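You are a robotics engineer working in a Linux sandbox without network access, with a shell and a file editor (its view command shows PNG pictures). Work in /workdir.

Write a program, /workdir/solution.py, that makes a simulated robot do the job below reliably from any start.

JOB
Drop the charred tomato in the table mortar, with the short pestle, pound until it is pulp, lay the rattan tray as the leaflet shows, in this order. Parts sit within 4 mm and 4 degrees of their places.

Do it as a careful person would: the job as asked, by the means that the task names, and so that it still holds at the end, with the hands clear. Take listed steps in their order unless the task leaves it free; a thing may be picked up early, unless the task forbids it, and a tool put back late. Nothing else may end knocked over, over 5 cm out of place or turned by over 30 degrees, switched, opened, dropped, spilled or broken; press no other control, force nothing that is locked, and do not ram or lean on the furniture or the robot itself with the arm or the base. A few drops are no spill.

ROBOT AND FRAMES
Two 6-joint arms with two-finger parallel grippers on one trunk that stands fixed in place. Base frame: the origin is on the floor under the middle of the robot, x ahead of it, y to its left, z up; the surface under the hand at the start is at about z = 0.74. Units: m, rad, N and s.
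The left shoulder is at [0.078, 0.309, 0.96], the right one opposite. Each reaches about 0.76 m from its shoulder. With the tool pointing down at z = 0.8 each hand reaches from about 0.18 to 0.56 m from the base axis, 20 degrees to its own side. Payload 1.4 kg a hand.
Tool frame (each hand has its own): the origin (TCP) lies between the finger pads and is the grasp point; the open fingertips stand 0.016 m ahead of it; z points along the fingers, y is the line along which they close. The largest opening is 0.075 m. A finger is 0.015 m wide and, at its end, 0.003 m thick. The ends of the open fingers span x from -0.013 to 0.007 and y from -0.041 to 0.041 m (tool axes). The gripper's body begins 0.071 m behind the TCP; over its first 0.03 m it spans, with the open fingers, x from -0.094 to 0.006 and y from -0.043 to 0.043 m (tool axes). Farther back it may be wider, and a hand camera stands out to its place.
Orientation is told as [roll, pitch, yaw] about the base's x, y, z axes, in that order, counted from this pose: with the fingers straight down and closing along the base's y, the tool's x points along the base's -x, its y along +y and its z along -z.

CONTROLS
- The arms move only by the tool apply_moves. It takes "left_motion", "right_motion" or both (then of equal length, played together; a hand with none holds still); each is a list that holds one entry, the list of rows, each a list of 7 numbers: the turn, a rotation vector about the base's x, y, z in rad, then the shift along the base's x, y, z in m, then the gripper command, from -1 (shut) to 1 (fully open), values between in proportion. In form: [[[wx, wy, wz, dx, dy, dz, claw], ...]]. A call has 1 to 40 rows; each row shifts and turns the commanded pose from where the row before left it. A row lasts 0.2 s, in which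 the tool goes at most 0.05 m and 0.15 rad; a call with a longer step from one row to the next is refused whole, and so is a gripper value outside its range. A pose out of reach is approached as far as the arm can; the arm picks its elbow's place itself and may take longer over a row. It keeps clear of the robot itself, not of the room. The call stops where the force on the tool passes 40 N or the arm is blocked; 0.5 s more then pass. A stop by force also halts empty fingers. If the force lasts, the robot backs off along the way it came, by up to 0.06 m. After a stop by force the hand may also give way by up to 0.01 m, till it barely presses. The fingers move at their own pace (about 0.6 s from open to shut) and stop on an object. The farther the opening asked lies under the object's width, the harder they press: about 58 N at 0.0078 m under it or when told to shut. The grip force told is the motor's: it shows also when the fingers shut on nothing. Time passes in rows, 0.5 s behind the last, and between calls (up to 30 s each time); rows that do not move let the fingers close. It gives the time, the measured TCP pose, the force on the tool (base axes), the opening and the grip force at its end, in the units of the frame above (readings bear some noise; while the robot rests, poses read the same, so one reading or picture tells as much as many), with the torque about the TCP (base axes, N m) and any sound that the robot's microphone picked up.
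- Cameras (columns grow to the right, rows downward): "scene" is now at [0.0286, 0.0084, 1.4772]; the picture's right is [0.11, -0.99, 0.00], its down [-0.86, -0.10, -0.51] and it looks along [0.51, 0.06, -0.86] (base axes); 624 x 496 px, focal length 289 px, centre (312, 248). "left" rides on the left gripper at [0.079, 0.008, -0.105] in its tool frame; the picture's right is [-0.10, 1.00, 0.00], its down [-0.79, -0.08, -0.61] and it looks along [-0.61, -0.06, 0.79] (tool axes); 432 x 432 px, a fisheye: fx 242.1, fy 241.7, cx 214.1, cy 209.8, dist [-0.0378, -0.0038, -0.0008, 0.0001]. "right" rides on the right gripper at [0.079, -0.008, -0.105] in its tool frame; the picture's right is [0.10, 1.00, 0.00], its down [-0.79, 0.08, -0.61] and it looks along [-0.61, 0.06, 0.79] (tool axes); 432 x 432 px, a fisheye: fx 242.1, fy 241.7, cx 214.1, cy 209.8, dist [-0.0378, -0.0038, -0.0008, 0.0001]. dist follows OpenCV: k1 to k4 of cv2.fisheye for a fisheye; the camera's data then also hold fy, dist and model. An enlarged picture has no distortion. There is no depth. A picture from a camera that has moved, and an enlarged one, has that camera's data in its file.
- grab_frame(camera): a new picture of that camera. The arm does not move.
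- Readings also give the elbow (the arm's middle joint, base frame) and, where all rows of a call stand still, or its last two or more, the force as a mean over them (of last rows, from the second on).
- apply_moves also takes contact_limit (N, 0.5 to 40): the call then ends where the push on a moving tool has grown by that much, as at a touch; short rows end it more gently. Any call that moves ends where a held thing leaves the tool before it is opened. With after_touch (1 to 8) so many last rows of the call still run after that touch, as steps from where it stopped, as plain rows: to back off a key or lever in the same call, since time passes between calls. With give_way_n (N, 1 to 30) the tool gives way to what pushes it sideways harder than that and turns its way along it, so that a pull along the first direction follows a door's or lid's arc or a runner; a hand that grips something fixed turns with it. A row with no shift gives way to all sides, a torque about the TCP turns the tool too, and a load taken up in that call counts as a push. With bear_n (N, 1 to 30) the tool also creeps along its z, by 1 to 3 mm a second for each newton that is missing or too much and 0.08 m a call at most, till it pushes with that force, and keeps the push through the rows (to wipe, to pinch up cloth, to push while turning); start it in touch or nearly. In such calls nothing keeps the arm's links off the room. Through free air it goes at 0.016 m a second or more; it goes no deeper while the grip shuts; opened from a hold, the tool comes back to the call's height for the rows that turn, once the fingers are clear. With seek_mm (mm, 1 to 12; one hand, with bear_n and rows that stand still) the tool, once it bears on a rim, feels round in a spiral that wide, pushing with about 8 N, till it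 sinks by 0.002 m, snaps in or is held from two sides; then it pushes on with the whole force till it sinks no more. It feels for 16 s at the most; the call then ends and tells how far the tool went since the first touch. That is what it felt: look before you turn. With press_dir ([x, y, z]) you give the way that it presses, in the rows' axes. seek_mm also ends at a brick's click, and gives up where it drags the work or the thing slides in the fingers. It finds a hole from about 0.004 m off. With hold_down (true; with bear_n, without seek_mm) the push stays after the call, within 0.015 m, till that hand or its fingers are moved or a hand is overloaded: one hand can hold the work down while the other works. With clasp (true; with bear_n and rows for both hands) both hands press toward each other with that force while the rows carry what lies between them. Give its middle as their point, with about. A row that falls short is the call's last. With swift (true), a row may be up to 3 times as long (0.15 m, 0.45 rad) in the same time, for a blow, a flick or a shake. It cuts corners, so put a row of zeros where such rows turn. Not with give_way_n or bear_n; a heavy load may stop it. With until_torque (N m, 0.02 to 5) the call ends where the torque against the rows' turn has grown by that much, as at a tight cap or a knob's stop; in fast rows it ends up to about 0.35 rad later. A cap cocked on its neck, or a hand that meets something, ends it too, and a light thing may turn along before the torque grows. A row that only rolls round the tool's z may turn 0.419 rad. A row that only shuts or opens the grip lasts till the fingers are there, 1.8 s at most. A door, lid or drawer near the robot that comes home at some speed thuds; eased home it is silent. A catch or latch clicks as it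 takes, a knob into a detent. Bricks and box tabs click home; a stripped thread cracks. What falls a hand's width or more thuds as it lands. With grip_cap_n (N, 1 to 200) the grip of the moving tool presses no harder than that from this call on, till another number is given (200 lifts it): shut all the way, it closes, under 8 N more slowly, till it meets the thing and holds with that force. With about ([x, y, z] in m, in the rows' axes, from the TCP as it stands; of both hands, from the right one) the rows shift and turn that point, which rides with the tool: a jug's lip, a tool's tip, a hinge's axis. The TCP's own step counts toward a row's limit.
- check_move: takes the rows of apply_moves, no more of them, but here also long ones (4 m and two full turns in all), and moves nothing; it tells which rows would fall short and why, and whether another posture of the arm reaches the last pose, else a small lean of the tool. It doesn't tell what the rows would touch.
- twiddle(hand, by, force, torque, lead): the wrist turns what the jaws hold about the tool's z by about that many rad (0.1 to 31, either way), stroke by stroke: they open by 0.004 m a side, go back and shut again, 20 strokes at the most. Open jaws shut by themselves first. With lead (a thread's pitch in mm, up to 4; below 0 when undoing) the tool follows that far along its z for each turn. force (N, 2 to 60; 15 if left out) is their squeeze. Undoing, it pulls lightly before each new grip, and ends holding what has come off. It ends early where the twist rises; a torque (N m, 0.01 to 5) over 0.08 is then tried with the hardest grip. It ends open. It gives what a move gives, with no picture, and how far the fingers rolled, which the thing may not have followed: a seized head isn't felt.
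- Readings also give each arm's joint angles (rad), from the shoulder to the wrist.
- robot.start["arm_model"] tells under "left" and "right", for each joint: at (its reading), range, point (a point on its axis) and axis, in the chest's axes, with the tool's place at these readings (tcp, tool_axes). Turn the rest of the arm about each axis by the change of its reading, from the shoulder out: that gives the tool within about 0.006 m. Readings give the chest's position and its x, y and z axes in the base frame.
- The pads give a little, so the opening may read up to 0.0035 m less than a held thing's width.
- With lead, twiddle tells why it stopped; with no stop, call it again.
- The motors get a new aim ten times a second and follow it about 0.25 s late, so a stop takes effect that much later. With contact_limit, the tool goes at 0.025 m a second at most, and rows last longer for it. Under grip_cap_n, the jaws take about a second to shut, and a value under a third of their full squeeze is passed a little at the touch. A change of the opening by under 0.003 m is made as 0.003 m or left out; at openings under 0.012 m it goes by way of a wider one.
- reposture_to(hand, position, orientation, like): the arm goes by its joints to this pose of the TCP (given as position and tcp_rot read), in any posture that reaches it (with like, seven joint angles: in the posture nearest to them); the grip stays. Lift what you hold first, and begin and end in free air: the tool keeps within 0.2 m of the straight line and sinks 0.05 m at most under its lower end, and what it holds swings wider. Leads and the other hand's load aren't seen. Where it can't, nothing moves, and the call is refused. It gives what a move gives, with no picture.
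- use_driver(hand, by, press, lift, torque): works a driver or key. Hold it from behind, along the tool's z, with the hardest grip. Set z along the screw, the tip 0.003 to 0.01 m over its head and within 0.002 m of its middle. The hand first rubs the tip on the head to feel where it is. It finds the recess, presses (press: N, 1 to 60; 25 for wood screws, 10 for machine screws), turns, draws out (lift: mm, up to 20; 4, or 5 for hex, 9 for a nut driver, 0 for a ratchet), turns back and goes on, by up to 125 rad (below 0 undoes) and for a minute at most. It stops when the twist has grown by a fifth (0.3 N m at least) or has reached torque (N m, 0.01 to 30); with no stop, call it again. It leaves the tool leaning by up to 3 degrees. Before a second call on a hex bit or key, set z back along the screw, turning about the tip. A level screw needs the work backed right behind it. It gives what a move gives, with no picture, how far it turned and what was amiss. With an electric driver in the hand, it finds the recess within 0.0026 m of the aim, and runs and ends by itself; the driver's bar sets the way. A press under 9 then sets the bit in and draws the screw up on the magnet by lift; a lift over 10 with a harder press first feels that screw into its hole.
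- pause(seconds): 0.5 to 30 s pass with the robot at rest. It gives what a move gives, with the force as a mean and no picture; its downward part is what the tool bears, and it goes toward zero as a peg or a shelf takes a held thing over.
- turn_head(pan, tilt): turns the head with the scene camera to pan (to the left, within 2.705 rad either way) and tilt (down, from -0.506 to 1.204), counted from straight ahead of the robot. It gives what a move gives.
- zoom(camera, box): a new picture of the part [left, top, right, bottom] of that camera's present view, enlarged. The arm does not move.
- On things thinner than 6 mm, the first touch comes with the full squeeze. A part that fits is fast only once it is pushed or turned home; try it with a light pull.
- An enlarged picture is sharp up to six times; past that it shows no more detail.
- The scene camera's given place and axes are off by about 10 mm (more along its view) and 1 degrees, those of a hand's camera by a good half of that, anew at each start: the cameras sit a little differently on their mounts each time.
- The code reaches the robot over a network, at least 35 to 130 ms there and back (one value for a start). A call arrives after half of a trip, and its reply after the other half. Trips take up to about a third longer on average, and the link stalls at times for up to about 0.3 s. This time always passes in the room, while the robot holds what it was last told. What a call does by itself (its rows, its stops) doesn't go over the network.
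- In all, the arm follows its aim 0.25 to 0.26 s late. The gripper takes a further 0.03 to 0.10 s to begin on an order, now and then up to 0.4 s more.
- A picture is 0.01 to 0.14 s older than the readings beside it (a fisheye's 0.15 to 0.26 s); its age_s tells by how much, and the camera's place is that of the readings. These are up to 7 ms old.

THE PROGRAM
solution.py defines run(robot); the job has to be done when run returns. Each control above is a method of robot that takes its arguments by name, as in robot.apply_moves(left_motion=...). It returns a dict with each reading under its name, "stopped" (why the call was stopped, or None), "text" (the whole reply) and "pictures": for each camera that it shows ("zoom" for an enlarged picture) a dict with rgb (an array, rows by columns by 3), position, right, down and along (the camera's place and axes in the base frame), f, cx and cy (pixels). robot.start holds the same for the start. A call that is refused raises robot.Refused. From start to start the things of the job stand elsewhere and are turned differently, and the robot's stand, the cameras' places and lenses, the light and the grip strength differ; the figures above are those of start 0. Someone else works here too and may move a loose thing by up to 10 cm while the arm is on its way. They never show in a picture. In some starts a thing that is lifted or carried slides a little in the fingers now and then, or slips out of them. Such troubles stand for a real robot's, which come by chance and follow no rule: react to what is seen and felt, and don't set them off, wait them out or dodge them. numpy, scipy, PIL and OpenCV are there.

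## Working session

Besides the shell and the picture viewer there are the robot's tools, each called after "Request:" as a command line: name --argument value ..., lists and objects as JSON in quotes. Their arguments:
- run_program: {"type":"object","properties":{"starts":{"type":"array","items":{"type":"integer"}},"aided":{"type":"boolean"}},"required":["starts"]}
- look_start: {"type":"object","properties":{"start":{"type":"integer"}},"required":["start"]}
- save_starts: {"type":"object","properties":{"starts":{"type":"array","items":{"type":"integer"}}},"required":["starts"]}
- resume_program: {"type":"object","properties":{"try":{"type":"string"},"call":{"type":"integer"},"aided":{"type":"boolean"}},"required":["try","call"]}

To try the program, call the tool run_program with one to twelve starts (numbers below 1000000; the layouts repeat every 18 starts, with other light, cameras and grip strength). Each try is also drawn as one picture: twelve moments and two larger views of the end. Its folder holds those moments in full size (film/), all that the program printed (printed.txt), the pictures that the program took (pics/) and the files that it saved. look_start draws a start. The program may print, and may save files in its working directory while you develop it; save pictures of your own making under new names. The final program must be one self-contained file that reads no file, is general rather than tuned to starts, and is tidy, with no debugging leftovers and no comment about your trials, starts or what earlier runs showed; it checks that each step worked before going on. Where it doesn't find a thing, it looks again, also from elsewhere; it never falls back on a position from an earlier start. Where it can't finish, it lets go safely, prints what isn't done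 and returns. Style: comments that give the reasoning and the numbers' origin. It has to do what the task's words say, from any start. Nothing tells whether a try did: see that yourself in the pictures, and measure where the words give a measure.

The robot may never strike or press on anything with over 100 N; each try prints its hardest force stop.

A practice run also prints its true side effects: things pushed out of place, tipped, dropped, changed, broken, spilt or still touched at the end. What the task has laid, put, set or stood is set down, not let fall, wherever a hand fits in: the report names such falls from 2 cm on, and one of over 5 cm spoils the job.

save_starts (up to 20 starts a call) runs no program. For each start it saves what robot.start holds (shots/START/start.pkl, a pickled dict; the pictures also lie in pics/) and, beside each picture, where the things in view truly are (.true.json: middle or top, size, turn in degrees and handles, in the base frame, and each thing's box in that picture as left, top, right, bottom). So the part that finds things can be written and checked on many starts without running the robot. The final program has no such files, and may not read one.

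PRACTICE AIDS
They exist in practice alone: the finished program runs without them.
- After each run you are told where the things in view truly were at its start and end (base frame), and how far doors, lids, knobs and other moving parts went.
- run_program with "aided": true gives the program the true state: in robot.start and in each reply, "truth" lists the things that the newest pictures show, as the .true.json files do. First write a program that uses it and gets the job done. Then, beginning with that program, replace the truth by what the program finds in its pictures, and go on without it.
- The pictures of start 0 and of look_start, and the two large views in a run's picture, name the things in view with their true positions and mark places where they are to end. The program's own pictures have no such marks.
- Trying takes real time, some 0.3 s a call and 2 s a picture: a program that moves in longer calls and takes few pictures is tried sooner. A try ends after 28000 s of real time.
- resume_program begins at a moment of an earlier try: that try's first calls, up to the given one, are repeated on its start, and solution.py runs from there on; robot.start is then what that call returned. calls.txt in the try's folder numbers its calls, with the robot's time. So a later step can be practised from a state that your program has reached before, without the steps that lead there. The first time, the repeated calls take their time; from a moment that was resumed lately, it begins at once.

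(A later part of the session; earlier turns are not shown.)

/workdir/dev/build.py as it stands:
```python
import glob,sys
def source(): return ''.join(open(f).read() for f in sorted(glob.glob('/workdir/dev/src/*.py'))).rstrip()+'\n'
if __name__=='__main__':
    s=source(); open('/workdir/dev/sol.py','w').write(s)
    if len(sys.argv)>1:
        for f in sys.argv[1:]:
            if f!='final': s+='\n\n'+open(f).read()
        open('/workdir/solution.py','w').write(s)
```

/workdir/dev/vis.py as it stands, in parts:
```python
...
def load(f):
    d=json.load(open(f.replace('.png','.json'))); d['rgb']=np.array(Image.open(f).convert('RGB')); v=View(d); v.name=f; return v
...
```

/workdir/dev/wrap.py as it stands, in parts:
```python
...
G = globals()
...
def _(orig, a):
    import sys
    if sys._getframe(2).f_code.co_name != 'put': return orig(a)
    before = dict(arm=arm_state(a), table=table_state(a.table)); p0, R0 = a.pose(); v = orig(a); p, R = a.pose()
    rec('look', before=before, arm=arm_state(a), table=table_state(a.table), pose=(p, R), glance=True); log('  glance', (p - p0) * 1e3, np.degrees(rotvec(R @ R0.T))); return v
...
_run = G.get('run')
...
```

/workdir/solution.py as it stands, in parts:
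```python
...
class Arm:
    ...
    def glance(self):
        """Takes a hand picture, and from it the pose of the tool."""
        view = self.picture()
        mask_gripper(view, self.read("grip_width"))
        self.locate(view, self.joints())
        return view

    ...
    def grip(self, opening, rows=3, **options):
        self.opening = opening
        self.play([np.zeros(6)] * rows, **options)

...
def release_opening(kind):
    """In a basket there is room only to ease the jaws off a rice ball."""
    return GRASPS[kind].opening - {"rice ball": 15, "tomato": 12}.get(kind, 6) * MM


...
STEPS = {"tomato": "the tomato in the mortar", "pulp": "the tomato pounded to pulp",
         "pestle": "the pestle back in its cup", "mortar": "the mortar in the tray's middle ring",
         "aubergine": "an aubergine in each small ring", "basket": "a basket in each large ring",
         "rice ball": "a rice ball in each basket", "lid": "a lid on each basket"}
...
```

Request:
run_program --starts '[110,111,112,113,114,115,116,117,118]'

```text
start 110: the program ran to its end; ended at 799 s after 490 calls; force stops 0; side effects: none; picture: runs/026_start110/film.png
truly, at the start (base frame, m): charred tomato middle [0.499, -0.281, 0.761], turned -72.0 degrees; table mortar middle [0.36, -0.231, 0.786], turned -92.0 degrees; short pestle middle [0.492, -0.198, 0.815], turned -92.0 degrees; rattan tray middle [0.516, 0.044, 0.783], turned -87.0 degrees; rice basket middle [0.35, 0.351, 0.779], turned -85.0 degrees; sticky rice ball middle [0.325, -0.365, 0.767], turned -92.0 degrees; basket lid middle [0.338, 0.47, 0.771], turned -85.0 degrees; round aubergine middle [0.578, -0.374, 0.762], turned -92.0 degrees; rice basket middle [0.461, 0.362, 0.779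], turned -85.0 degrees; sticky rice ball middle [0.41, -0.368, 0.767], turned -92.0 degrees; basket lid middle [0.45, 0.481, 0.771], turned -85.0 degrees; round aubergine middle [0.581, -0.299, 0.762], turned -92.0 degrees; rice basket middle [0.573, 0.372, 0.779], turned -85.0 degrees; sticky rice ball middle [0.495, -0.371, 0.767], turned -92.0 degrees; basket lid middle [0.561, 0.492, 0.771], turned -85.0 degrees; round aubergine middle [0.584, -0.224, 0.762], turned -92.0 degrees
truly, at the end (base frame, m): table mortar middle [0.516, 0.047, 0.849], turned -91.0 degrees; short pestle middle [0.491, -0.198, 0.815], turned -92.0 degrees; rattan tray middle [0.516, 0.044, 0.783], turned -87.0 degrees; rice basket middle [0.454, 0.139, 0.842], turned -121.0 degrees; basket lid middle [0.454, 0.138, 0.876], turned -139.0 degrees; round aubergine middle [0.568, 0.15, 0.825], turned 10.0 degrees; rice basket middle [0.464, -0.057, 0.842], turned -140.0 degrees; basket lid middle [0.629, 0.051, 0.876], turned -157.0 degrees; round aubergine middle [0.397, 0.037, 0.825], turned 27.0 degrees; rice basket middle [0.63, 0.05, 0.842], turned -93.0 degrees; basket lid middle [0.463, -0.057, 0.876], turned -147.0 degrees; round aubergine middle [0.579, -0.053, 0.825], turned -75.0 degrees; basket tray middle [0.456, 0.421, 0.747], turned -85.0 degrees; serving tray middle [0.454, -0.284, 0.762], turned -92.0 degrees

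start 111: the program ran to its end; ended at 786 s after 489 calls; force stops 0; side effects: none; picture: runs/026_start111/film.png
truly, at the start (base frame, m): charred tomato middle [0.456, -0.244, 0.761], turned -63.0 degrees; table mortar middle [0.311, -0.217, 0.786], turned -83.0 degrees; short pestle middle [0.435, -0.163, 0.815], turned -83.0 degrees; rattan tray middle [0.413, 0.092, 0.783], turned -93.0 degrees; rice basket middle [0.307, 0.434, 0.779], turned -96.0 degrees; sticky rice ball middle [0.299, -0.355, 0.767], turned -83.0 degrees; basket lid middle [0.32, 0.554, 0.771], turned -96.0 degrees; round aubergine middle [0.55, -0.322, 0.762], turned -83.0 degrees; rice basket middle [0.419, 0.422, 0.779], turned -96.0 degrees; sticky rice ball middle [0.383, -0.344, 0.767], turned -83.0 degrees; basket lid middle [0.432, 0.541, 0.771], turned -96.0 degrees; round aubergine middle [0.54, -0.248, 0.762], turned -83.0 degrees; rice basket middle [0.53, 0.41, 0.779], turned -96.0 degrees; sticky rice ball middle [0.468, -0.333, 0.767], turned -83.0 degrees; basket lid middle [0.543, 0.529, 0.771], turned -96.0 degrees; round aubergine middle [0.531, -0.173, 0.762], turned -83.0 degrees
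truly, at the end (base frame, m): table mortar middle [0.413, 0.092, 0.849], turned -68.0 degrees; short pestle middle [0.436, -0.162, 0.815], turned -83.0 degrees; rattan tray middle [0.413, 0.092, 0.783], turned -93.0 degrees; rice basket middle [0.351, -0.003, 0.842], turned -176.0 degrees; basket lid middle [0.362, 0.191, 0.876], turned -159.0 degrees; round aubergine middle [0.478, 0.188, 0.825], turned 2.0 degrees; rice basket middle [0.527, 0.084, 0.842], turned -135.0 degrees; basket lid middle [0.527, 0.084, 0.876], turned -153.0 degrees; round aubergine middle [0.465, -0.015, 0.825], turned -54.0 degrees; rice basket middle [0.362, 0.192, 0.842], turned -123.0 degrees; basket lid middle [0.351, -0.004, 0.876], turned -167.0 degrees; round aubergine middle [0.295, 0.099, 0.825], turned -39.0 degrees; basket tray middle [0.425, 0.482, 0.747], turned -96.0 degrees; serving tray middle [0.412, -0.255, 0.762], turned -83.0 degrees; red napkin middle [0.483, -0.708, 0.757], its own corners [[0.414, -0.629, 0.741], [0.411, -0.782, 0.741], [0.55, -0.757, 0.741], [0.531, -0.619, 0.743]], 28% lying open

start 112: the program ran to its end; ended at 923 s after 557 calls; force stops 0; side effects: none; picture: runs/026_start112/film.png
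truly, at the start (base frame, m): charred tomato middle [0.502, -0.265, 0.761], turned -70.0 degrees; table mortar middle [0.362, -0.22, 0.786], turned -90.0 degrees; short pestle middle [0.492, -0.182, 0.815], turned -90.0 degrees; rattan tray middle [0.472, 0.054, 0.783], turned -90.0 degrees; rice basket middle [0.35, 0.344, 0.779], turned -91.0 degrees; sticky rice ball middle [0.332, -0.355, 0.767], turned -90.0 degrees; basket lid middle [0.352, 0.464, 0.771], turned -91.0 degrees; round aubergine middle [0.585, -0.355, 0.762], turned -90.0 degrees; rice basket middle [0.462, 0.343, 0.779], turned -91.0 degrees; sticky rice ball middle [0.417, -0.355, 0.767], turned -90.0 degrees; basket lid middle [0.464, 0.463, 0.771], turned -91.0 degrees; round aubergine middle [0.585, -0.28, 0.762], turned -90.0 degrees; rice basket middle [0.574, 0.342, 0.779], turned -91.0 degrees; sticky rice ball middle [0.502, -0.355, 0.767], turned -90.0 degrees; basket lid middle [0.575, 0.462, 0.771], turned -91.0 degrees; round aubergine middle [0.585, -0.205, 0.762], turned -90.0 degrees
truly, at the end (base frame, m): table mortar middle [0.471, 0.055, 0.849], turned -71.0 degrees; short pestle middle [0.492, -0.182, 0.815], turned -90.0 degrees; rattan tray middle [0.472, 0.054, 0.783], turned -90.0 degrees; rice basket middle [0.415, -0.044, 0.842], turned -150.0 degrees; basket lid middle [0.416, 0.151, 0.876], turned -142.0 degrees; round aubergine middle [0.53, -0.049, 0.825], turned -55.0 degrees; rice basket middle [0.584, 0.053, 0.842], turned -120.0 degrees; basket lid middle [0.583, 0.053, 0.876], turned -137.0 degrees; round aubergine middle [0.532, 0.156, 0.825], turned -12.0 degrees; rice basket middle [0.416, 0.152, 0.842], turned -115.0 degrees; basket lid middle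 [0.415, -0.045, 0.876], turned -151.0 degrees; round aubergine middle [0.354, 0.055, 0.825], turned -67.0 degrees; basket tray middle [0.463, 0.403, 0.747], turned -91.0 degrees; serving tray middle [0.457, -0.27, 0.762], turned -90.0 degrees
Trying again: the tomato is not where it was.
Trying again: the rice ball has slid in the fingers.
Trying again: the rice ball has slid in the fingers.

start 113: the program ran to its end; ended at 747 s after 471 calls; force stops 0; side effects: none; picture: runs/026_start113/film.png
truly, at the start (base frame, m): charred tomato middle [0.496, -0.269, 0.761], turned -66.0 degrees; table mortar middle [0.353, -0.235, 0.786], turned -86.0 degrees; short pestle middle [0.48, -0.187, 0.815], turned -86.0 degrees; rattan tray middle [0.477, 0.05, 0.783], turned -90.0 degrees; rice basket middle [0.349, 0.383, 0.779], turned -105.0 degrees; sticky rice ball middle [0.334, -0.372, 0.767], turned -86.0 degrees; basket lid middle [0.38, 0.499, 0.771], turned -105.0 degrees; round aubergine middle [0.586, -0.353, 0.762], turned -86.0 degrees; rice basket middle [0.457, 0.354, 0.779], turned -105.0 degrees; sticky rice ball middle [0.418, -0.366, 0.767], turned -86.0 degrees; basket lid middle [0.488, 0.47, 0.771], turned -105.0 degrees; round aubergine middle [0.58, -0.278, 0.762], turned -86.0 degrees; rice basket middle [0.565, 0.325, 0.779], turned -105.0 degrees; sticky rice ball middle [0.503, -0.359, 0.767], turned -86.0 degrees; basket lid middle [0.596, 0.441, 0.771], turned -105.0 degrees; round aubergine middle [0.574, -0.203, 0.762], turned -86.0 degrees
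truly, at the end (base frame, m): table mortar middle [0.477, 0.05, 0.849], turned -73.0 degrees; short pestle middle [0.48, -0.187, 0.815], turned -86.0 degrees; rattan tray middle [0.477, 0.05, 0.783], turned -90.0 degrees; rice basket middle [0.421, -0.047, 0.842], turned -174.0 degrees; basket lid middle [0.421, -0.049, 0.876], turned 173.0 degrees; round aubergine middle [0.536, -0.051, 0.825], turned -50.0 degrees; rice basket middle [0.591, 0.05, 0.842], turned -140.0 degrees; basket lid middle [0.419, 0.146, 0.876], turned -153.0 degrees; round aubergine middle [0.536, 0.153, 0.825], turned 13.0 degrees; rice basket middle [0.419, 0.147, 0.842], turned -130.0 degrees; basket lid middle [0.59, 0.05, 0.876], turned -148.0 degrees; round aubergine middle [0.358, 0.05, 0.825], turned -39.0 degrees; basket tray middle [0.473, 0.412, 0.747], turned -105.0 degrees; serving tray middle [0.452, -0.278, 0.762], turned -86.0 degrees

start 114: the program ran to its end; ended at 867 s after 566 calls; force stops 0; side effects: none; picture: runs/026_start114/film.png
truly, at the start (base frame, m): charred tomato middle [0.547, -0.242, 0.761], turned -64.0 degrees; table mortar middle [0.403, -0.212, 0.786], turned -84.0 degrees; short pestle middle [0.529, -0.161, 0.815], turned -84.0 degrees; rattan tray middle [0.522, 0.092, 0.783], turned -91.0 degrees; rice basket middle [0.404, 0.378, 0.779], turned -89.0 degrees; sticky rice ball middle [0.388, -0.35, 0.767], turned -84.0 degrees; basket lid middle [0.402, 0.498, 0.771], turned -89.0 degrees; round aubergine middle [0.639, -0.323, 0.762], turned -84.0 degrees; rice basket middle [0.516, 0.38, 0.779], turned -89.0 degrees; sticky rice ball middle [0.472, -0.341, 0.767], turned -84.0 degrees; basket lid middle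 [0.514, 0.5, 0.771], turned -89.0 degrees; round aubergine middle [0.631, -0.249, 0.762], turned -84.0 degrees; rice basket middle [0.628, 0.382, 0.779], turned -89.0 degrees; sticky rice ball middle [0.557, -0.332, 0.767], turned -84.0 degrees; basket lid middle [0.626, 0.502, 0.771], turned -89.0 degrees; round aubergine middle [0.624, -0.174, 0.762], turned -84.0 degrees
truly, at the end (base frame, m): table mortar middle [0.525, 0.09, 0.849], turned -75.0 degrees; short pestle middle [0.531, -0.161, 0.815], turned -84.0 degrees; rattan tray middle [0.522, 0.092, 0.783], turned -91.0 degrees; rice basket middle [0.635, 0.088, 0.842], turned -131.0 degrees; basket lid middle [0.467, 0.189, 0.876], turned -132.0 degrees; round aubergine middle [0.577, -0.013, 0.825], turned -59.0 degrees; rice basket middle [0.467, 0.191, 0.842], turned -111.0 degrees; basket lid middle [0.634, 0.088, 0.876], turned -132.0 degrees; round aubergine middle [0.582, 0.191, 0.825], turned -14.0 degrees; rice basket middle [0.462, -0.003, 0.842], turned -133.0 degrees; sticky rice ball middle [0.463, -0.002, 0.842], turned -45.0 degrees; basket lid middle [0.462, -0.004, 0.876], turned -144.0 degrees; round aubergine middle [0.403, 0.096, 0.825], turned -56.0 degrees; basket tray middle [0.515, 0.44, 0.747], turned -89.0 degrees
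Trying again: the aubergine is not where it was.
Not done: the mortar in the tray's middle ring.

start 115: the program ran to its end; ended at 752 s after 477 calls; force stops 0; side effects: none; picture: runs/026_start115/film.png
truly, at the start (base frame, m): charred tomato middle [0.502, -0.315, 0.761], turned -70.0 degrees; table mortar middle [0.362, -0.27, 0.786], turned -90.0 degrees; short pestle middle [0.492, -0.232, 0.815], turned -90.0 degrees; rattan tray middle [0.477, 0.0, 0.783], turned -90.0 degrees; rice basket middle [0.355, 0.292, 0.779], turned -81.0 degrees; sticky rice ball middle [0.332, -0.405, 0.767], turned -90.0 degrees; basket lid middle [0.336, 0.41, 0.771], turned -81.0 degrees; rice basket middle [0.465, 0.309, 0.779], turned -81.0 degrees; sticky rice ball middle [0.417, -0.405, 0.767], turned -90.0 degrees; basket lid middle [0.446, 0.428, 0.771], turned -81.0 degrees; round aubergine middle [0.585, -0.33, 0.762], turned -90.0 degrees; rice basket middle [0.576, 0.327, 0.779], turned -81.0 degrees; sticky rice ball middle [0.502, -0.405, 0.767], turned -90.0 degrees; basket lid middle [0.557, 0.446, 0.771], turned -81.0 degrees; round aubergine middle [0.585, -0.255, 0.762], turned -90.0 degrees; serving tray middle [0.457, -0.32, 0.762], turned -90.0 degrees
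truly, at the end (base frame, m): table mortar middle [0.476, 0.001, 0.849], turned -65.0 degrees; short pestle middle [0.491, -0.231, 0.815], turned -90.0 degrees; rattan tray middle [0.477, 0.0, 0.783], turned -90.0 degrees; rice basket middle [0.42, 0.097, 0.842], turned -107.0 degrees; basket lid middle [0.421, 0.097, 0.876], turned -134.0 degrees; round aubergine middle [0.534, 0.104, 0.825], turned 13.0 degrees; rice basket middle [0.59, 0.0, 0.842], turned -105.0 degrees; basket lid middle [0.589, 0.001, 0.876], turned -130.0 degrees; round aubergine middle [0.537, -0.102, 0.825], turned -64.0 degrees; rice basket middle [0.421, -0.099, 0.842], turned -135.0 degrees; basket lid middle [0.421, -0.099, 0.876], turned -147.0 degrees; round aubergine middle [0.359, 0.001, 0.825], turned -63.0 degrees; basket tray middle [0.456, 0.369, 0.747], turned -81.0 degrees; serving tray middle [0.457, -0.32, 0.762], turned -90.0 degrees

start 116: the program ran to its end; ended at 765 s after 481 calls; force stops 0; side effects: none; picture: runs/026_start116/film.png
truly, at the start (base frame, m): charred tomato middle [0.503, -0.275, 0.761], turned -65.0 degrees; table mortar middle [0.36, -0.242, 0.786], turned -85.0 degrees; short pestle middle [0.486, -0.193, 0.815], turned -85.0 degrees; rattan tray middle [0.441, 0.051, 0.783], turned -90.0 degrees; rice basket middle [0.327, 0.338, 0.779], turned -89.0 degrees; sticky rice ball middle [0.341, -0.379, 0.767], turned -85.0 degrees; basket lid middle [0.324, 0.458, 0.771], turned -89.0 degrees; round aubergine middle [0.593, -0.358, 0.762], turned -85.0 degrees; rice basket middle [0.439, 0.341, 0.779], turned -89.0 degrees; sticky rice ball middle [0.425, -0.372, 0.767], turned -85.0 degrees; basket lid middle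 [0.436, 0.461, 0.771], turned -89.0 degrees; round aubergine middle [0.587, -0.284, 0.762], turned -85.0 degrees; rice basket middle [0.551, 0.344, 0.779], turned -89.0 degrees; sticky rice ball middle [0.51, -0.365, 0.767], turned -85.0 degrees; basket lid middle [0.548, 0.464, 0.771], turned -89.0 degrees; round aubergine middle [0.581, -0.209, 0.762], turned -85.0 degrees
truly, at the end (base frame, m): table mortar middle [0.44, 0.053, 0.849], turned -58.0 degrees; short pestle middle [0.487, -0.192, 0.815], turned -85.0 degrees; rattan tray middle [0.441, 0.051, 0.783], turned -90.0 degrees; rice basket middle [0.383, -0.045, 0.842], turned -166.0 degrees; basket lid middle [0.382, -0.046, 0.876], turned -178.0 degrees; round aubergine middle [0.498, -0.05, 0.825], turned -49.0 degrees; rice basket middle [0.553, 0.052, 0.842], turned -118.0 degrees; basket lid middle [0.552, 0.051, 0.876], turned -144.0 degrees; round aubergine middle [0.5, 0.152, 0.825], turned -3.0 degrees; rice basket middle [0.385, 0.149, 0.842], turned -115.0 degrees; basket lid middle [0.386, 0.149, 0.876], turned -131.0 degrees; round aubergine middle [0.323, 0.053, 0.825], turned -38.0 degrees; basket tray middle [0.437, 0.401, 0.747], turned -89.0 degrees; serving tray middle [0.459, -0.284, 0.762], turned -85.0 degrees

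start 117: the program ran to its end; ended at 788 s after 509 calls; force stops 0; side effects: none; picture: runs/026_start117/film.png
truly, at the start (base frame, m): charred tomato middle [0.5, -0.286, 0.761], turned -66.0 degrees; table mortar middle [0.356, -0.252, 0.786], turned -86.0 degrees; short pestle middle [0.483, -0.205, 0.815], turned -86.0 degrees; rattan tray middle [0.491, 0.043, 0.783], turned -89.0 degrees; rice basket middle [0.376, 0.342, 0.779], turned -79.0 degrees; sticky rice ball middle [0.337, -0.389, 0.767], turned -86.0 degrees; basket lid middle [0.353, 0.46, 0.771], turned -79.0 degrees; round aubergine middle [0.589, -0.37, 0.762], turned -86.0 degrees; rice basket middle [0.486, 0.364, 0.779], turned -79.0 degrees; sticky rice ball middle [0.422, -0.383, 0.767], turned -86.0 degrees; basket lid middle [0.463, 0.482, 0.771], turned -79.0 degrees; round aubergine middle [0.583, -0.295, 0.762], turned -86.0 degrees; rice basket middle [0.596, 0.386, 0.779], turned -79.0 degrees; sticky rice ball middle [0.506, -0.376, 0.767], turned -86.0 degrees; basket lid middle [0.573, 0.504, 0.771], turned -79.0 degrees; round aubergine middle [0.578, -0.221, 0.762], turned -86.0 degrees
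truly, at the end (base frame, m): table mortar middle [0.494, 0.043, 0.849], turned -78.0 degrees; short pestle middle [0.481, -0.204, 0.815], turned -86.0 degrees; rattan tray middle [0.491, 0.043, 0.783], turned -89.0 degrees; rice basket middle [0.605, 0.045, 0.842], turned -108.0 degrees; basket lid middle [0.437, -0.057, 0.876], turned -153.0 degrees; round aubergine middle [0.547, 0.147, 0.825], turned 23.0 degrees; rice basket middle [0.438, -0.056, 0.842], turned -134.0 degrees; basket lid middle [0.604, 0.044, 0.876], turned -130.0 degrees; round aubergine middle [0.553, -0.058, 0.825], turned -59.0 degrees; rice basket middle [0.433, 0.137, 0.842], turned -108.0 degrees; basket lid middle [0.432, 0.137, 0.876], turned -126.0 degrees; round aubergine middle [0.374, 0.041, 0.825], turned -57.0 degrees; basket tray middle [0.475, 0.423, 0.747], turned -79.0 degrees; serving tray middle [0.455, -0.295, 0.762], turned -86.0 degrees

start 118: the program ran to its end; ended at 937 s after 564 calls; force stops 0; side effects: none; picture: runs/026_start118/film.png
truly, at the start (base frame, m): charred tomato middle [0.552, -0.265, 0.761], turned -70.0 degrees; table mortar middle [0.412, -0.22, 0.786], turned -90.0 degrees; short pestle middle [0.542, -0.182, 0.815], turned -90.0 degrees; rattan tray middle [0.514, 0.051, 0.783], turned -88.0 degrees; rice basket middle [0.418, 0.338, 0.779], turned -90.0 degrees; sticky rice ball middle [0.382, -0.355, 0.767], turned -90.0 degrees; basket lid middle [0.418, 0.458, 0.771], turned -90.0 degrees; round aubergine middle [0.635, -0.355, 0.762], turned -90.0 degrees; rice basket middle [0.53, 0.338, 0.779], turned -90.0 degrees; sticky rice ball middle [0.467, -0.355, 0.767], turned -90.0 degrees; basket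 lid middle [0.53, 0.458, 0.771], turned -90.0 degrees; round aubergine middle [0.635, -0.28, 0.762], turned -90.0 degrees; rice basket middle [0.642, 0.338, 0.779], turned -90.0 degrees; sticky rice ball middle [0.552, -0.355, 0.767], turned -90.0 degrees; basket lid middle [0.642, 0.458, 0.771], turned -90.0 degrees; round aubergine middle [0.635, -0.205, 0.762], turned -90.0 degrees
truly, at the end (base frame, m): table mortar middle [0.516, 0.052, 0.849], turned -47.0 degrees; short pestle middle [0.541, -0.181, 0.815], turned -90.0 degrees; rattan tray middle [0.514, 0.051, 0.783], turned -88.0 degrees; rice basket middle [0.626, 0.055, 0.842], turned -120.0 degrees; basket lid middle [0.625, 0.055, 0.876], turned -152.0 degrees; round aubergine middle [0.569, 0.156, 0.825], turned -18.0 degrees; rice basket middle [0.461, -0.048, 0.842], turned -141.0 degrees; sticky rice ball middle [0.455, 0.148, 0.842], turned -27.0 degrees; basket lid middle [0.462, -0.049, 0.876], turned -152.0 degrees; round aubergine middle [0.578, -0.049, 0.825], turned -68.0 degrees; rice basket middle [0.456, 0.147, 0.842], turned -124.0 degrees; basket lid middle [0.454, 0.147, 0.876], turned -128.0 degrees; round aubergine middle [0.397, 0.048, 0.825], turned -55.0 degrees; basket tray middle [0.53, 0.398, 0.747], turned -90.0 degrees; serving tray middle [0.507, -0.27, 0.762], turned -90.0 degrees
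Trying again: the rice ball has slid in the fingers.
Trying again: the rice ball has slid in the fingers.
```

```bash
cd /workdir/dev && ls ../runs/026_start114; cp ../solution.py final_v10.py; sed -i "s/f_code.co_name != 'put'/f_code.co_name == 'look'/" wrap.py && cat > x6.py <<'E'
def experiment(robot):
    for k in ('aubergine', 'basket', 'rice ball', 'lid'): STEPS.pop(k, None)
    orig = G['let_go']
    def lg(arm, *a):
        if arm.load.kind == 'mortar':
            arm.glance(); load, hold = arm.load, arm.hold; arm.load = arm.hold = None; arm.grip(release_opening('mortar'), rows=4); arm.load, arm.hold = load, hold; arm.glance()
        return orig(arm, *a)
    G['let_go'] = lg
    _run(robot)
E
python build.py x6.py wrap.py
```

```text
calls.txt
film
film.png
pics
printed.txt
solution.py
```

Request:
run_program --starts '[110,114,117,116,118,102,51,50]' --aided true

```text
start 110: the program ran to its end; ended at 228 s after 147 calls; force stops 0; side effects: none; picture: runs/027_start110/film.png
truly, at the start (base frame, m): charred tomato middle [0.499, -0.281, 0.761], turned -72.0 degrees; table mortar middle [0.36, -0.231, 0.786], turned -92.0 degrees; short pestle middle [0.492, -0.198, 0.815], turned -92.0 degrees; rattan tray middle [0.516, 0.044, 0.783], turned -87.0 degrees; rice basket middle [0.35, 0.351, 0.779], turned -85.0 degrees; sticky rice ball middle [0.325, -0.365, 0.767], turned -92.0 degrees; basket lid middle [0.338, 0.47, 0.771], turned -85.0 degrees; round aubergine middle [0.578, -0.374, 0.762], turned -92.0 degrees; rice basket middle [0.461, 0.362, 0.779], turned -85.0 degrees; sticky rice ball middle [0.41, -0.368, 0.767], turned -92.0 degrees; basket lid middle [0.45, 0.481, 0.771], turned -85.0 degrees;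 round aubergine middle [0.581, -0.299, 0.762], turned -92.0 degrees; rice basket middle [0.573, 0.372, 0.779], turned -85.0 degrees; sticky rice ball middle [0.495, -0.371, 0.767], turned -92.0 degrees; basket lid middle [0.561, 0.492, 0.771], turned -85.0 degrees; round aubergine middle [0.584, -0.224, 0.762], turned -92.0 degrees
truly, at the end (base frame, m): charred tomato middle [-15.854, 11.744, -99.984], turned -80.0 degrees; table mortar middle [0.515, 0.044, 0.849], turned -89.0 degrees; short pestle middle [0.492, -0.197, 0.815], turned -92.0 degrees; rattan tray middle [0.516, 0.044, 0.783], turned -87.0 degrees; rice basket middle [0.35, 0.351, 0.779], turned -85.0 degrees; sticky rice ball middle [0.326, -0.365, 0.767], turned -92.0 degrees; basket lid middle [0.338, 0.47, 0.771], turned -85.0 degrees; round aubergine middle [0.578, -0.374, 0.762], turned -92.0 degrees; rice basket middle [0.461, 0.362, 0.779], turned -85.0 degrees; sticky rice ball middle [0.41, -0.368, 0.767], turned -92.0 degrees; basket lid middle [0.45, 0.481, 0.771], turned -85.0 degrees; round aubergine middle [0.581, -0.299, 0.762], turned -92.0 degrees; rice basket middle [0.573, 0.372, 0.779], turned -85.0 degrees; sticky rice ball middle [0.495, -0.371, 0.767], turned -92.0 degrees; basket lid middle [0.561, 0.492, 0.771], turned -85.0 degrees; round aubergine middle [0.584, -0.224, 0.762], turned -92.0 degrees

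start 114: the program ran to its end; ended at 225 s after 144 calls; force stops 0; side effects: none; picture: runs/027_start114/film.png
truly, at the start (base frame, m): charred tomato middle [0.547, -0.242, 0.761], turned -64.0 degrees; table mortar middle [0.403, -0.212, 0.786], turned -84.0 degrees; short pestle middle [0.529, -0.161, 0.815], turned -84.0 degrees; rattan tray middle [0.522, 0.092, 0.783], turned -91.0 degrees; rice basket middle [0.404, 0.378, 0.779], turned -89.0 degrees; sticky rice ball middle [0.388, -0.35, 0.767], turned -84.0 degrees; basket lid middle [0.402, 0.498, 0.771], turned -89.0 degrees; round aubergine middle [0.639, -0.323, 0.762], turned -84.0 degrees; rice basket middle [0.516, 0.38, 0.779], turned -89.0 degrees; sticky rice ball middle [0.472, -0.341, 0.767], turned -84.0 degrees; basket lid middle [0.514, 0.5, 0.771], turned -89.0 degrees; round aubergine middle [0.631, -0.249, 0.762], turned -84.0 degrees; rice basket middle [0.628, 0.382, 0.779], turned -89.0 degrees; sticky rice ball middle [0.557, -0.332, 0.767], turned -84.0 degrees; basket lid middle [0.626, 0.502, 0.771], turned -89.0 degrees; round aubergine middle [0.624, -0.174, 0.762], turned -84.0 degrees
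truly, at the end (base frame, m): table mortar middle [0.519, 0.094, 0.849], turned -75.0 degrees; short pestle middle [0.528, -0.159, 0.815], turned -84.0 degrees; rattan tray middle [0.522, 0.092, 0.783], turned -91.0 degrees; rice basket middle [0.404, 0.378, 0.779], turned -89.0 degrees; sticky rice ball middle [0.388, -0.35, 0.767], turned -84.0 degrees; basket lid middle [0.402, 0.498, 0.771], turned -89.0 degrees; round aubergine middle [0.639, -0.323, 0.762], turned -84.0 degrees; rice basket middle [0.516, 0.38, 0.779], turned -89.0 degrees; sticky rice ball middle [0.472, -0.341, 0.767], turned -84.0 degrees; basket lid middle [0.514, 0.5, 0.771], turned -89.0 degrees; round aubergine middle [0.631, -0.249, 0.762], turned -84.0 degrees; rice basket middle [0.628, 0.382, 0.779], turned -89.0 degrees; sticky rice ball middle [0.557, -0.332, 0.767], turned -84.0 degrees; basket lid middle [0.626, 0.502, 0.771], turned -89.0 degrees; round aubergine middle [0.624, -0.174, 0.762], turned -84.0 degrees; basket tray middle [0.515, 0.44, 0.747], turned -89.0 degrees

start 117: the program ran to its end; ended at 225 s after 153 calls; force stops 0; side effects: none; picture: runs/027_start117/film.png
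truly, at the start (base frame, m): charred tomato middle [0.5, -0.286, 0.761], turned -66.0 degrees; table mortar middle [0.356, -0.252, 0.786], turned -86.0 degrees; short pestle middle [0.483, -0.205, 0.815], turned -86.0 degrees; rattan tray middle [0.491, 0.043, 0.783], turned -89.0 degrees; rice basket middle [0.376, 0.342, 0.779], turned -79.0 degrees; sticky rice ball middle [0.337, -0.389, 0.767], turned -86.0 degrees; basket lid middle [0.353, 0.46, 0.771], turned -79.0 degrees; round aubergine middle [0.589, -0.37, 0.762], turned -86.0 degrees; rice basket middle [0.486, 0.364, 0.779], turned -79.0 degrees; sticky rice ball middle [0.422, -0.383, 0.767], turned -86.0 degrees; basket lid middle [0.463, 0.482, 0.771], turned -79.0 degrees; round aubergine middle [0.583, -0.295, 0.762], turned -86.0 degrees; rice basket middle [0.596, 0.386, 0.779], turned -79.0 degrees; sticky rice ball middle [0.506, -0.376, 0.767], turned -86.0 degrees; basket lid middle [0.573, 0.504, 0.771], turned -79.0 degrees; round aubergine middle [0.578, -0.221, 0.762], turned -86.0 degrees
truly, at the end (base frame, m): table mortar middle [0.495, 0.042, 0.849], turned -85.0 degrees; short pestle middle [0.483, -0.204, 0.815], turned -86.0 degrees; rattan tray middle [0.491, 0.043, 0.783], turned -89.0 degrees; rice basket middle [0.376, 0.342, 0.779], turned -79.0 degrees; sticky rice ball middle [0.337, -0.389, 0.767], turned -86.0 degrees; basket lid middle [0.353, 0.46, 0.771], turned -79.0 degrees; round aubergine middle [0.589, -0.37, 0.762], turned -86.0 degrees; rice basket middle [0.486, 0.364, 0.779], turned -79.0 degrees; sticky rice ball middle [0.422, -0.383, 0.767], turned -86.0 degrees; basket lid middle [0.463, 0.482, 0.771], turned -79.0 degrees; round aubergine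 middle [0.583, -0.295, 0.762], turned -86.0 degrees; rice basket middle [0.596, 0.386, 0.779], turned -79.0 degrees; sticky rice ball middle [0.506, -0.376, 0.767], turned -86.0 degrees; basket lid middle [0.573, 0.504, 0.771], turned -79.0 degrees; round aubergine middle [0.578, -0.22, 0.762], turned -86.0 degrees; basket tray middle [0.475, 0.423, 0.747], turned -79.0 degrees

start 116: the program ran to its end; ended at 220 s after 145 calls; force stops 0; side effects: none; picture: runs/027_start116/film.png
truly, at the start (base frame, m): charred tomato middle [0.503, -0.275, 0.761], turned -65.0 degrees; table mortar middle [0.36, -0.242, 0.786], turned -85.0 degrees; short pestle middle [0.486, -0.193, 0.815], turned -85.0 degrees; rattan tray middle [0.441, 0.051, 0.783], turned -90.0 degrees; rice basket middle [0.327, 0.338, 0.779], turned -89.0 degrees; sticky rice ball middle [0.341, -0.379, 0.767], turned -85.0 degrees; basket lid middle [0.324, 0.458, 0.771], turned -89.0 degrees; round aubergine middle [0.593, -0.358, 0.762], turned -85.0 degrees; rice basket middle [0.439, 0.341, 0.779], turned -89.0 degrees; sticky rice ball middle [0.425, -0.372, 0.767], turned -85.0 degrees; basket lid middle [0.436, 0.461, 0.771], turned -89.0 degrees; round aubergine middle [0.587, -0.284, 0.762], turned -85.0 degrees; rice basket middle [0.551, 0.344, 0.779], turned -89.0 degrees; sticky rice ball middle [0.51, -0.365, 0.767], turned -85.0 degrees; basket lid middle [0.548, 0.464, 0.771], turned -89.0 degrees; round aubergine middle [0.581, -0.209, 0.762], turned -85.0 degrees
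truly, at the end (base frame, m): charred tomato middle [-15.854, 11.744, -99.984], turned -81.0 degrees; table mortar middle [0.44, 0.052, 0.849], turned -57.0 degrees; short pestle middle [0.486, -0.193, 0.815], turned -86.0 degrees; rattan tray middle [0.441, 0.051, 0.783], turned -90.0 degrees; rice basket middle [0.327, 0.338, 0.779], turned -89.0 degrees; sticky rice ball middle [0.341, -0.379, 0.767], turned -85.0 degrees; basket lid middle [0.324, 0.458, 0.771], turned -89.0 degrees; round aubergine middle [0.593, -0.358, 0.762], turned -85.0 degrees; rice basket middle [0.439, 0.341, 0.779], turned -89.0 degrees; sticky rice ball middle [0.425, -0.372, 0.767], turned -85.0 degrees; basket lid middle [0.436, 0.461, 0.771], turned -89.0 degrees; round aubergine middle [0.587, -0.284, 0.762], turned -85.0 degrees; rice basket middle [0.551, 0.344, 0.779], turned -89.0 degrees; sticky rice ball middle [0.51, -0.365, 0.767], turned -85.0 degrees; basket lid middle [0.548, 0.464, 0.771], turned -89.0 degrees; round aubergine middle [0.581, -0.209, 0.762], turned -85.0 degrees

start 118: the program ran to its end; ended at 236 s after 146 calls; force stops 0; side effects: none; picture: runs/027_start118/film.png
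truly, at the start (base frame, m): charred tomato middle [0.552, -0.265, 0.761], turned -70.0 degrees; table mortar middle [0.412, -0.22, 0.786], turned -90.0 degrees; short pestle middle [0.542, -0.182, 0.815], turned -90.0 degrees; rattan tray middle [0.514, 0.051, 0.783], turned -88.0 degrees; rice basket middle [0.418, 0.338, 0.779], turned -90.0 degrees; sticky rice ball middle [0.382, -0.355, 0.767], turned -90.0 degrees; basket lid middle [0.418, 0.458, 0.771], turned -90.0 degrees; round aubergine middle [0.635, -0.355, 0.762], turned -90.0 degrees; rice basket middle [0.53, 0.338, 0.779], turned -90.0 degrees; sticky rice ball middle [0.467, -0.355, 0.767], turned -90.0 degrees; basket lid middle [0.53, 0.458, 0.771], turned -90.0 degrees; round aubergine middle [0.635, -0.28, 0.762], turned -90.0 degrees; rice basket middle [0.642, 0.338, 0.779], turned -90.0 degrees; sticky rice ball middle [0.552, -0.355, 0.767], turned -90.0 degrees; basket lid middle [0.642, 0.458, 0.771], turned -90.0 degrees; round aubergine middle [0.635, -0.205, 0.762], turned -90.0 degrees
truly, at the end (base frame, m): charred tomato middle [-15.804, 11.744, -99.984], turned -79.0 degrees; table mortar middle [0.517, 0.052, 0.849], turned -47.0 degrees; short pestle middle [0.543, -0.181, 0.815], turned -90.0 degrees; rattan tray middle [0.514, 0.051, 0.783], turned -88.0 degrees; rice basket middle [0.418, 0.338, 0.779], turned -90.0 degrees; sticky rice ball middle [0.382, -0.355, 0.767], turned -90.0 degrees; basket lid middle [0.418, 0.458, 0.771], turned -90.0 degrees; round aubergine middle [0.635, -0.355, 0.762], turned -90.0 degrees; rice basket middle [0.53, 0.338, 0.779], turned -90.0 degrees; sticky rice ball middle [0.467, -0.355, 0.767], turned -90.0 degrees; basket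 lid middle [0.53, 0.458, 0.771], turned -90.0 degrees; round aubergine middle [0.635, -0.28, 0.762], turned -90.0 degrees; rice basket middle [0.642, 0.338, 0.779], turned -90.0 degrees; sticky rice ball middle [0.552, -0.355, 0.767], turned -90.0 degrees; basket lid middle [0.642, 0.458, 0.771], turned -90.0 degrees; round aubergine middle [0.635, -0.205, 0.762], turned -90.0 degrees

start 102: the program ran to its end; ended at 235 s after 152 calls; force stops 0; side effects: none; picture: runs/027_start102/film.png
truly, at the start (base frame, m): charred tomato middle [0.549, -0.272, 0.761], turned -68.0 degrees; table mortar middle [0.407, -0.233, 0.786], turned -88.0 degrees; short pestle middle [0.536, -0.19, 0.815], turned -88.0 degrees; rattan tray middle [0.534, 0.047, 0.783], turned -90.0 degrees; rice basket middle [0.381, 0.305, 0.779], turned -89.0 degrees; sticky rice ball middle [0.382, -0.368, 0.767], turned -88.0 degrees; basket lid middle [0.38, 0.425, 0.771], turned -89.0 degrees; round aubergine middle [0.634, -0.36, 0.762], turned -88.0 degrees; rice basket middle [0.493, 0.306, 0.779], turned -89.0 degrees; sticky rice ball middle [0.467, -0.366, 0.767], turned -88.0 degrees; basket lid middle [0.492, 0.426, 0.771], turned -89.0 degrees; round aubergine middle [0.632, -0.285, 0.762], turned -88.0 degrees; rice basket middle [0.605, 0.308, 0.779], turned -89.0 degrees; sticky rice ball middle [0.552, -0.363, 0.767], turned -88.0 degrees; basket lid middle [0.604, 0.428, 0.771], turned -89.0 degrees; round aubergine middle [0.629, -0.21, 0.762], turned -88.0 degrees
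truly, at the end (base frame, m): charred tomato middle [-15.804, 11.744, -99.984], turned -88.0 degrees; table mortar middle [0.534, 0.047, 0.849], turned -94.0 degrees; short pestle middle [0.536, -0.189, 0.815], turned -88.0 degrees; rattan tray middle [0.534, 0.047, 0.783], turned -90.0 degrees; rice basket middle [0.381, 0.305, 0.779], turned -89.0 degrees; sticky rice ball middle [0.382, -0.368, 0.767], turned -88.0 degrees; basket lid middle [0.38, 0.425, 0.771], turned -89.0 degrees; round aubergine middle [0.635, -0.36, 0.762], turned -88.0 degrees; rice basket middle [0.493, 0.306, 0.779], turned -89.0 degrees; sticky rice ball middle [0.467, -0.366, 0.767], turned -88.0 degrees; basket lid middle [0.492, 0.426, 0.771], turned -89.0 degrees; round aubergine middle [0.632, -0.285, 0.762], turned -88.0 degrees; rice basket middle [0.605, 0.308, 0.779], turned -89.0 degrees; sticky rice ball middle [0.552, -0.363, 0.767], turned -88.0 degrees; basket lid middle [0.604, 0.428, 0.771], turned -89.0 degrees; round aubergine middle [0.629, -0.21, 0.762], turned -88.0 degrees

start 51: the program ran to its end; ended at 220 s after 143 calls; force stops 0; side effects: none; picture: runs/027_start51/film.png
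truly, at the start (base frame, m): charred tomato middle [0.502, -0.215, 0.761], turned -70.0 degrees; table mortar middle [0.362, -0.17, 0.786], turned -90.0 degrees; short pestle middle [0.492, -0.132, 0.815], turned -90.0 degrees; rattan tray middle [0.477, 0.1, 0.783], turned -90.0 degrees; rice basket middle [0.362, 0.375, 0.779], turned -88.0 degrees; sticky rice ball middle [0.332, -0.305, 0.767], turned -90.0 degrees; basket lid middle [0.357, 0.495, 0.771], turned -88.0 degrees; round aubergine middle [0.585, -0.305, 0.762], turned -90.0 degrees; rice basket middle [0.474, 0.379, 0.779], turned -88.0 degrees; sticky rice ball middle [0.417, -0.305, 0.767], turned -90.0 degrees; basket lid middle [0.469, 0.499, 0.771], turned -88.0 degrees; round aubergine middle [0.585, -0.23, 0.762], turned -90.0 degrees; rice basket middle [0.585, 0.383, 0.779], turned -88.0 degrees; sticky rice ball middle [0.502, -0.305, 0.767], turned -90.0 degrees; basket lid middle [0.581, 0.503, 0.771], turned -88.0 degrees; round aubergine middle [0.585, -0.155, 0.762], turned -90.0 degrees
truly, at the end (base frame, m): table mortar middle [0.478, 0.1, 0.849], turned -67.0 degrees; short pestle middle [0.492, -0.133, 0.815], turned -90.0 degrees; rattan tray middle [0.477, 0.1, 0.783], turned -90.0 degrees; rice basket middle [0.362, 0.375, 0.779], turned -88.0 degrees; sticky rice ball middle [0.332, -0.305, 0.767], turned -90.0 degrees; basket lid middle [0.357, 0.495, 0.771], turned -88.0 degrees; round aubergine middle [0.585, -0.305, 0.762], turned -90.0 degrees; rice basket middle [0.474, 0.379, 0.779], turned -88.0 degrees; sticky rice ball middle [0.417, -0.305, 0.767], turned -90.0 degrees; basket lid middle [0.469, 0.499, 0.771], turned -88.0 degrees; round aubergine middle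 [0.585, -0.23, 0.762], turned -90.0 degrees; rice basket middle [0.585, 0.383, 0.779], turned -88.0 degrees; sticky rice ball middle [0.502, -0.305, 0.767], turned -90.0 degrees; basket lid middle [0.581, 0.503, 0.771], turned -88.0 degrees; round aubergine middle [0.585, -0.155, 0.762], turned -90.0 degrees; basket tray middle [0.471, 0.439, 0.747], turned -88.0 degrees

start 50: the program ran to its end; ended at 238 s after 155 calls; force stops 0; side effects: none; picture: runs/027_start50/film.png
truly, at the start (base frame, m): charred tomato middle [0.55, -0.25, 0.761], turned -66.0 degrees; table mortar middle [0.407, -0.216, 0.786], turned -86.0 degrees; short pestle middle [0.533, -0.168, 0.815], turned -86.0 degrees; rattan tray middle [0.53, 0.086, 0.783], turned -95.0 degrees; rice basket middle [0.401, 0.38, 0.779], turned -95.0 degrees; sticky rice ball middle [0.387, -0.353, 0.767], turned -86.0 degrees; basket lid middle [0.411, 0.5, 0.771], turned -95.0 degrees; round aubergine middle [0.64, -0.333, 0.762], turned -86.0 degrees; rice basket middle [0.513, 0.371, 0.779], turned -95.0 degrees; sticky rice ball middle [0.472, -0.346, 0.767], turned -86.0 degrees; basket lid middle [0.522, 0.491, 0.771], turned -95.0 degrees; round aubergine middle [0.634, -0.258, 0.762], turned -86.0 degrees; rice basket middle [0.624, 0.362, 0.779], turned -95.0 degrees; sticky rice ball middle [0.557, -0.34, 0.767], turned -86.0 degrees; basket lid middle [0.634, 0.481, 0.771], turned -95.0 degrees; round aubergine middle [0.628, -0.183, 0.762], turned -86.0 degrees
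truly, at the end (base frame, m): table mortar middle [0.53, 0.085, 0.849], turned -83.0 degrees; short pestle middle [0.535, -0.168, 0.815], turned -86.0 degrees; rattan tray middle [0.53, 0.086, 0.783], turned -95.0 degrees; rice basket middle [0.401, 0.38, 0.779], turned -95.0 degrees; sticky rice ball middle [0.387, -0.353, 0.767], turned -86.0 degrees; basket lid middle [0.411, 0.5, 0.771], turned -95.0 degrees; round aubergine middle [0.64, -0.333, 0.762], turned -86.0 degrees; rice basket middle [0.513, 0.371, 0.779], turned -95.0 degrees; sticky rice ball middle [0.472, -0.346, 0.767], turned -86.0 degrees; basket lid middle [0.522, 0.491, 0.771], turned -95.0 degrees; round aubergine middle [0.634, -0.258, 0.762], turned -86.0 degrees; rice basket middle [0.624, 0.362, 0.779], turned -95.0 degrees; sticky rice ball middle [0.557, -0.339, 0.767], turned -86.0 degrees; basket lid middle [0.634, 0.481, 0.771], turned -95.0 degrees; round aubergine middle [0.628, -0.183, 0.762], turned -86.0 degrees; basket tray middle [0.517, 0.431, 0.747], turned -95.0 degrees
```

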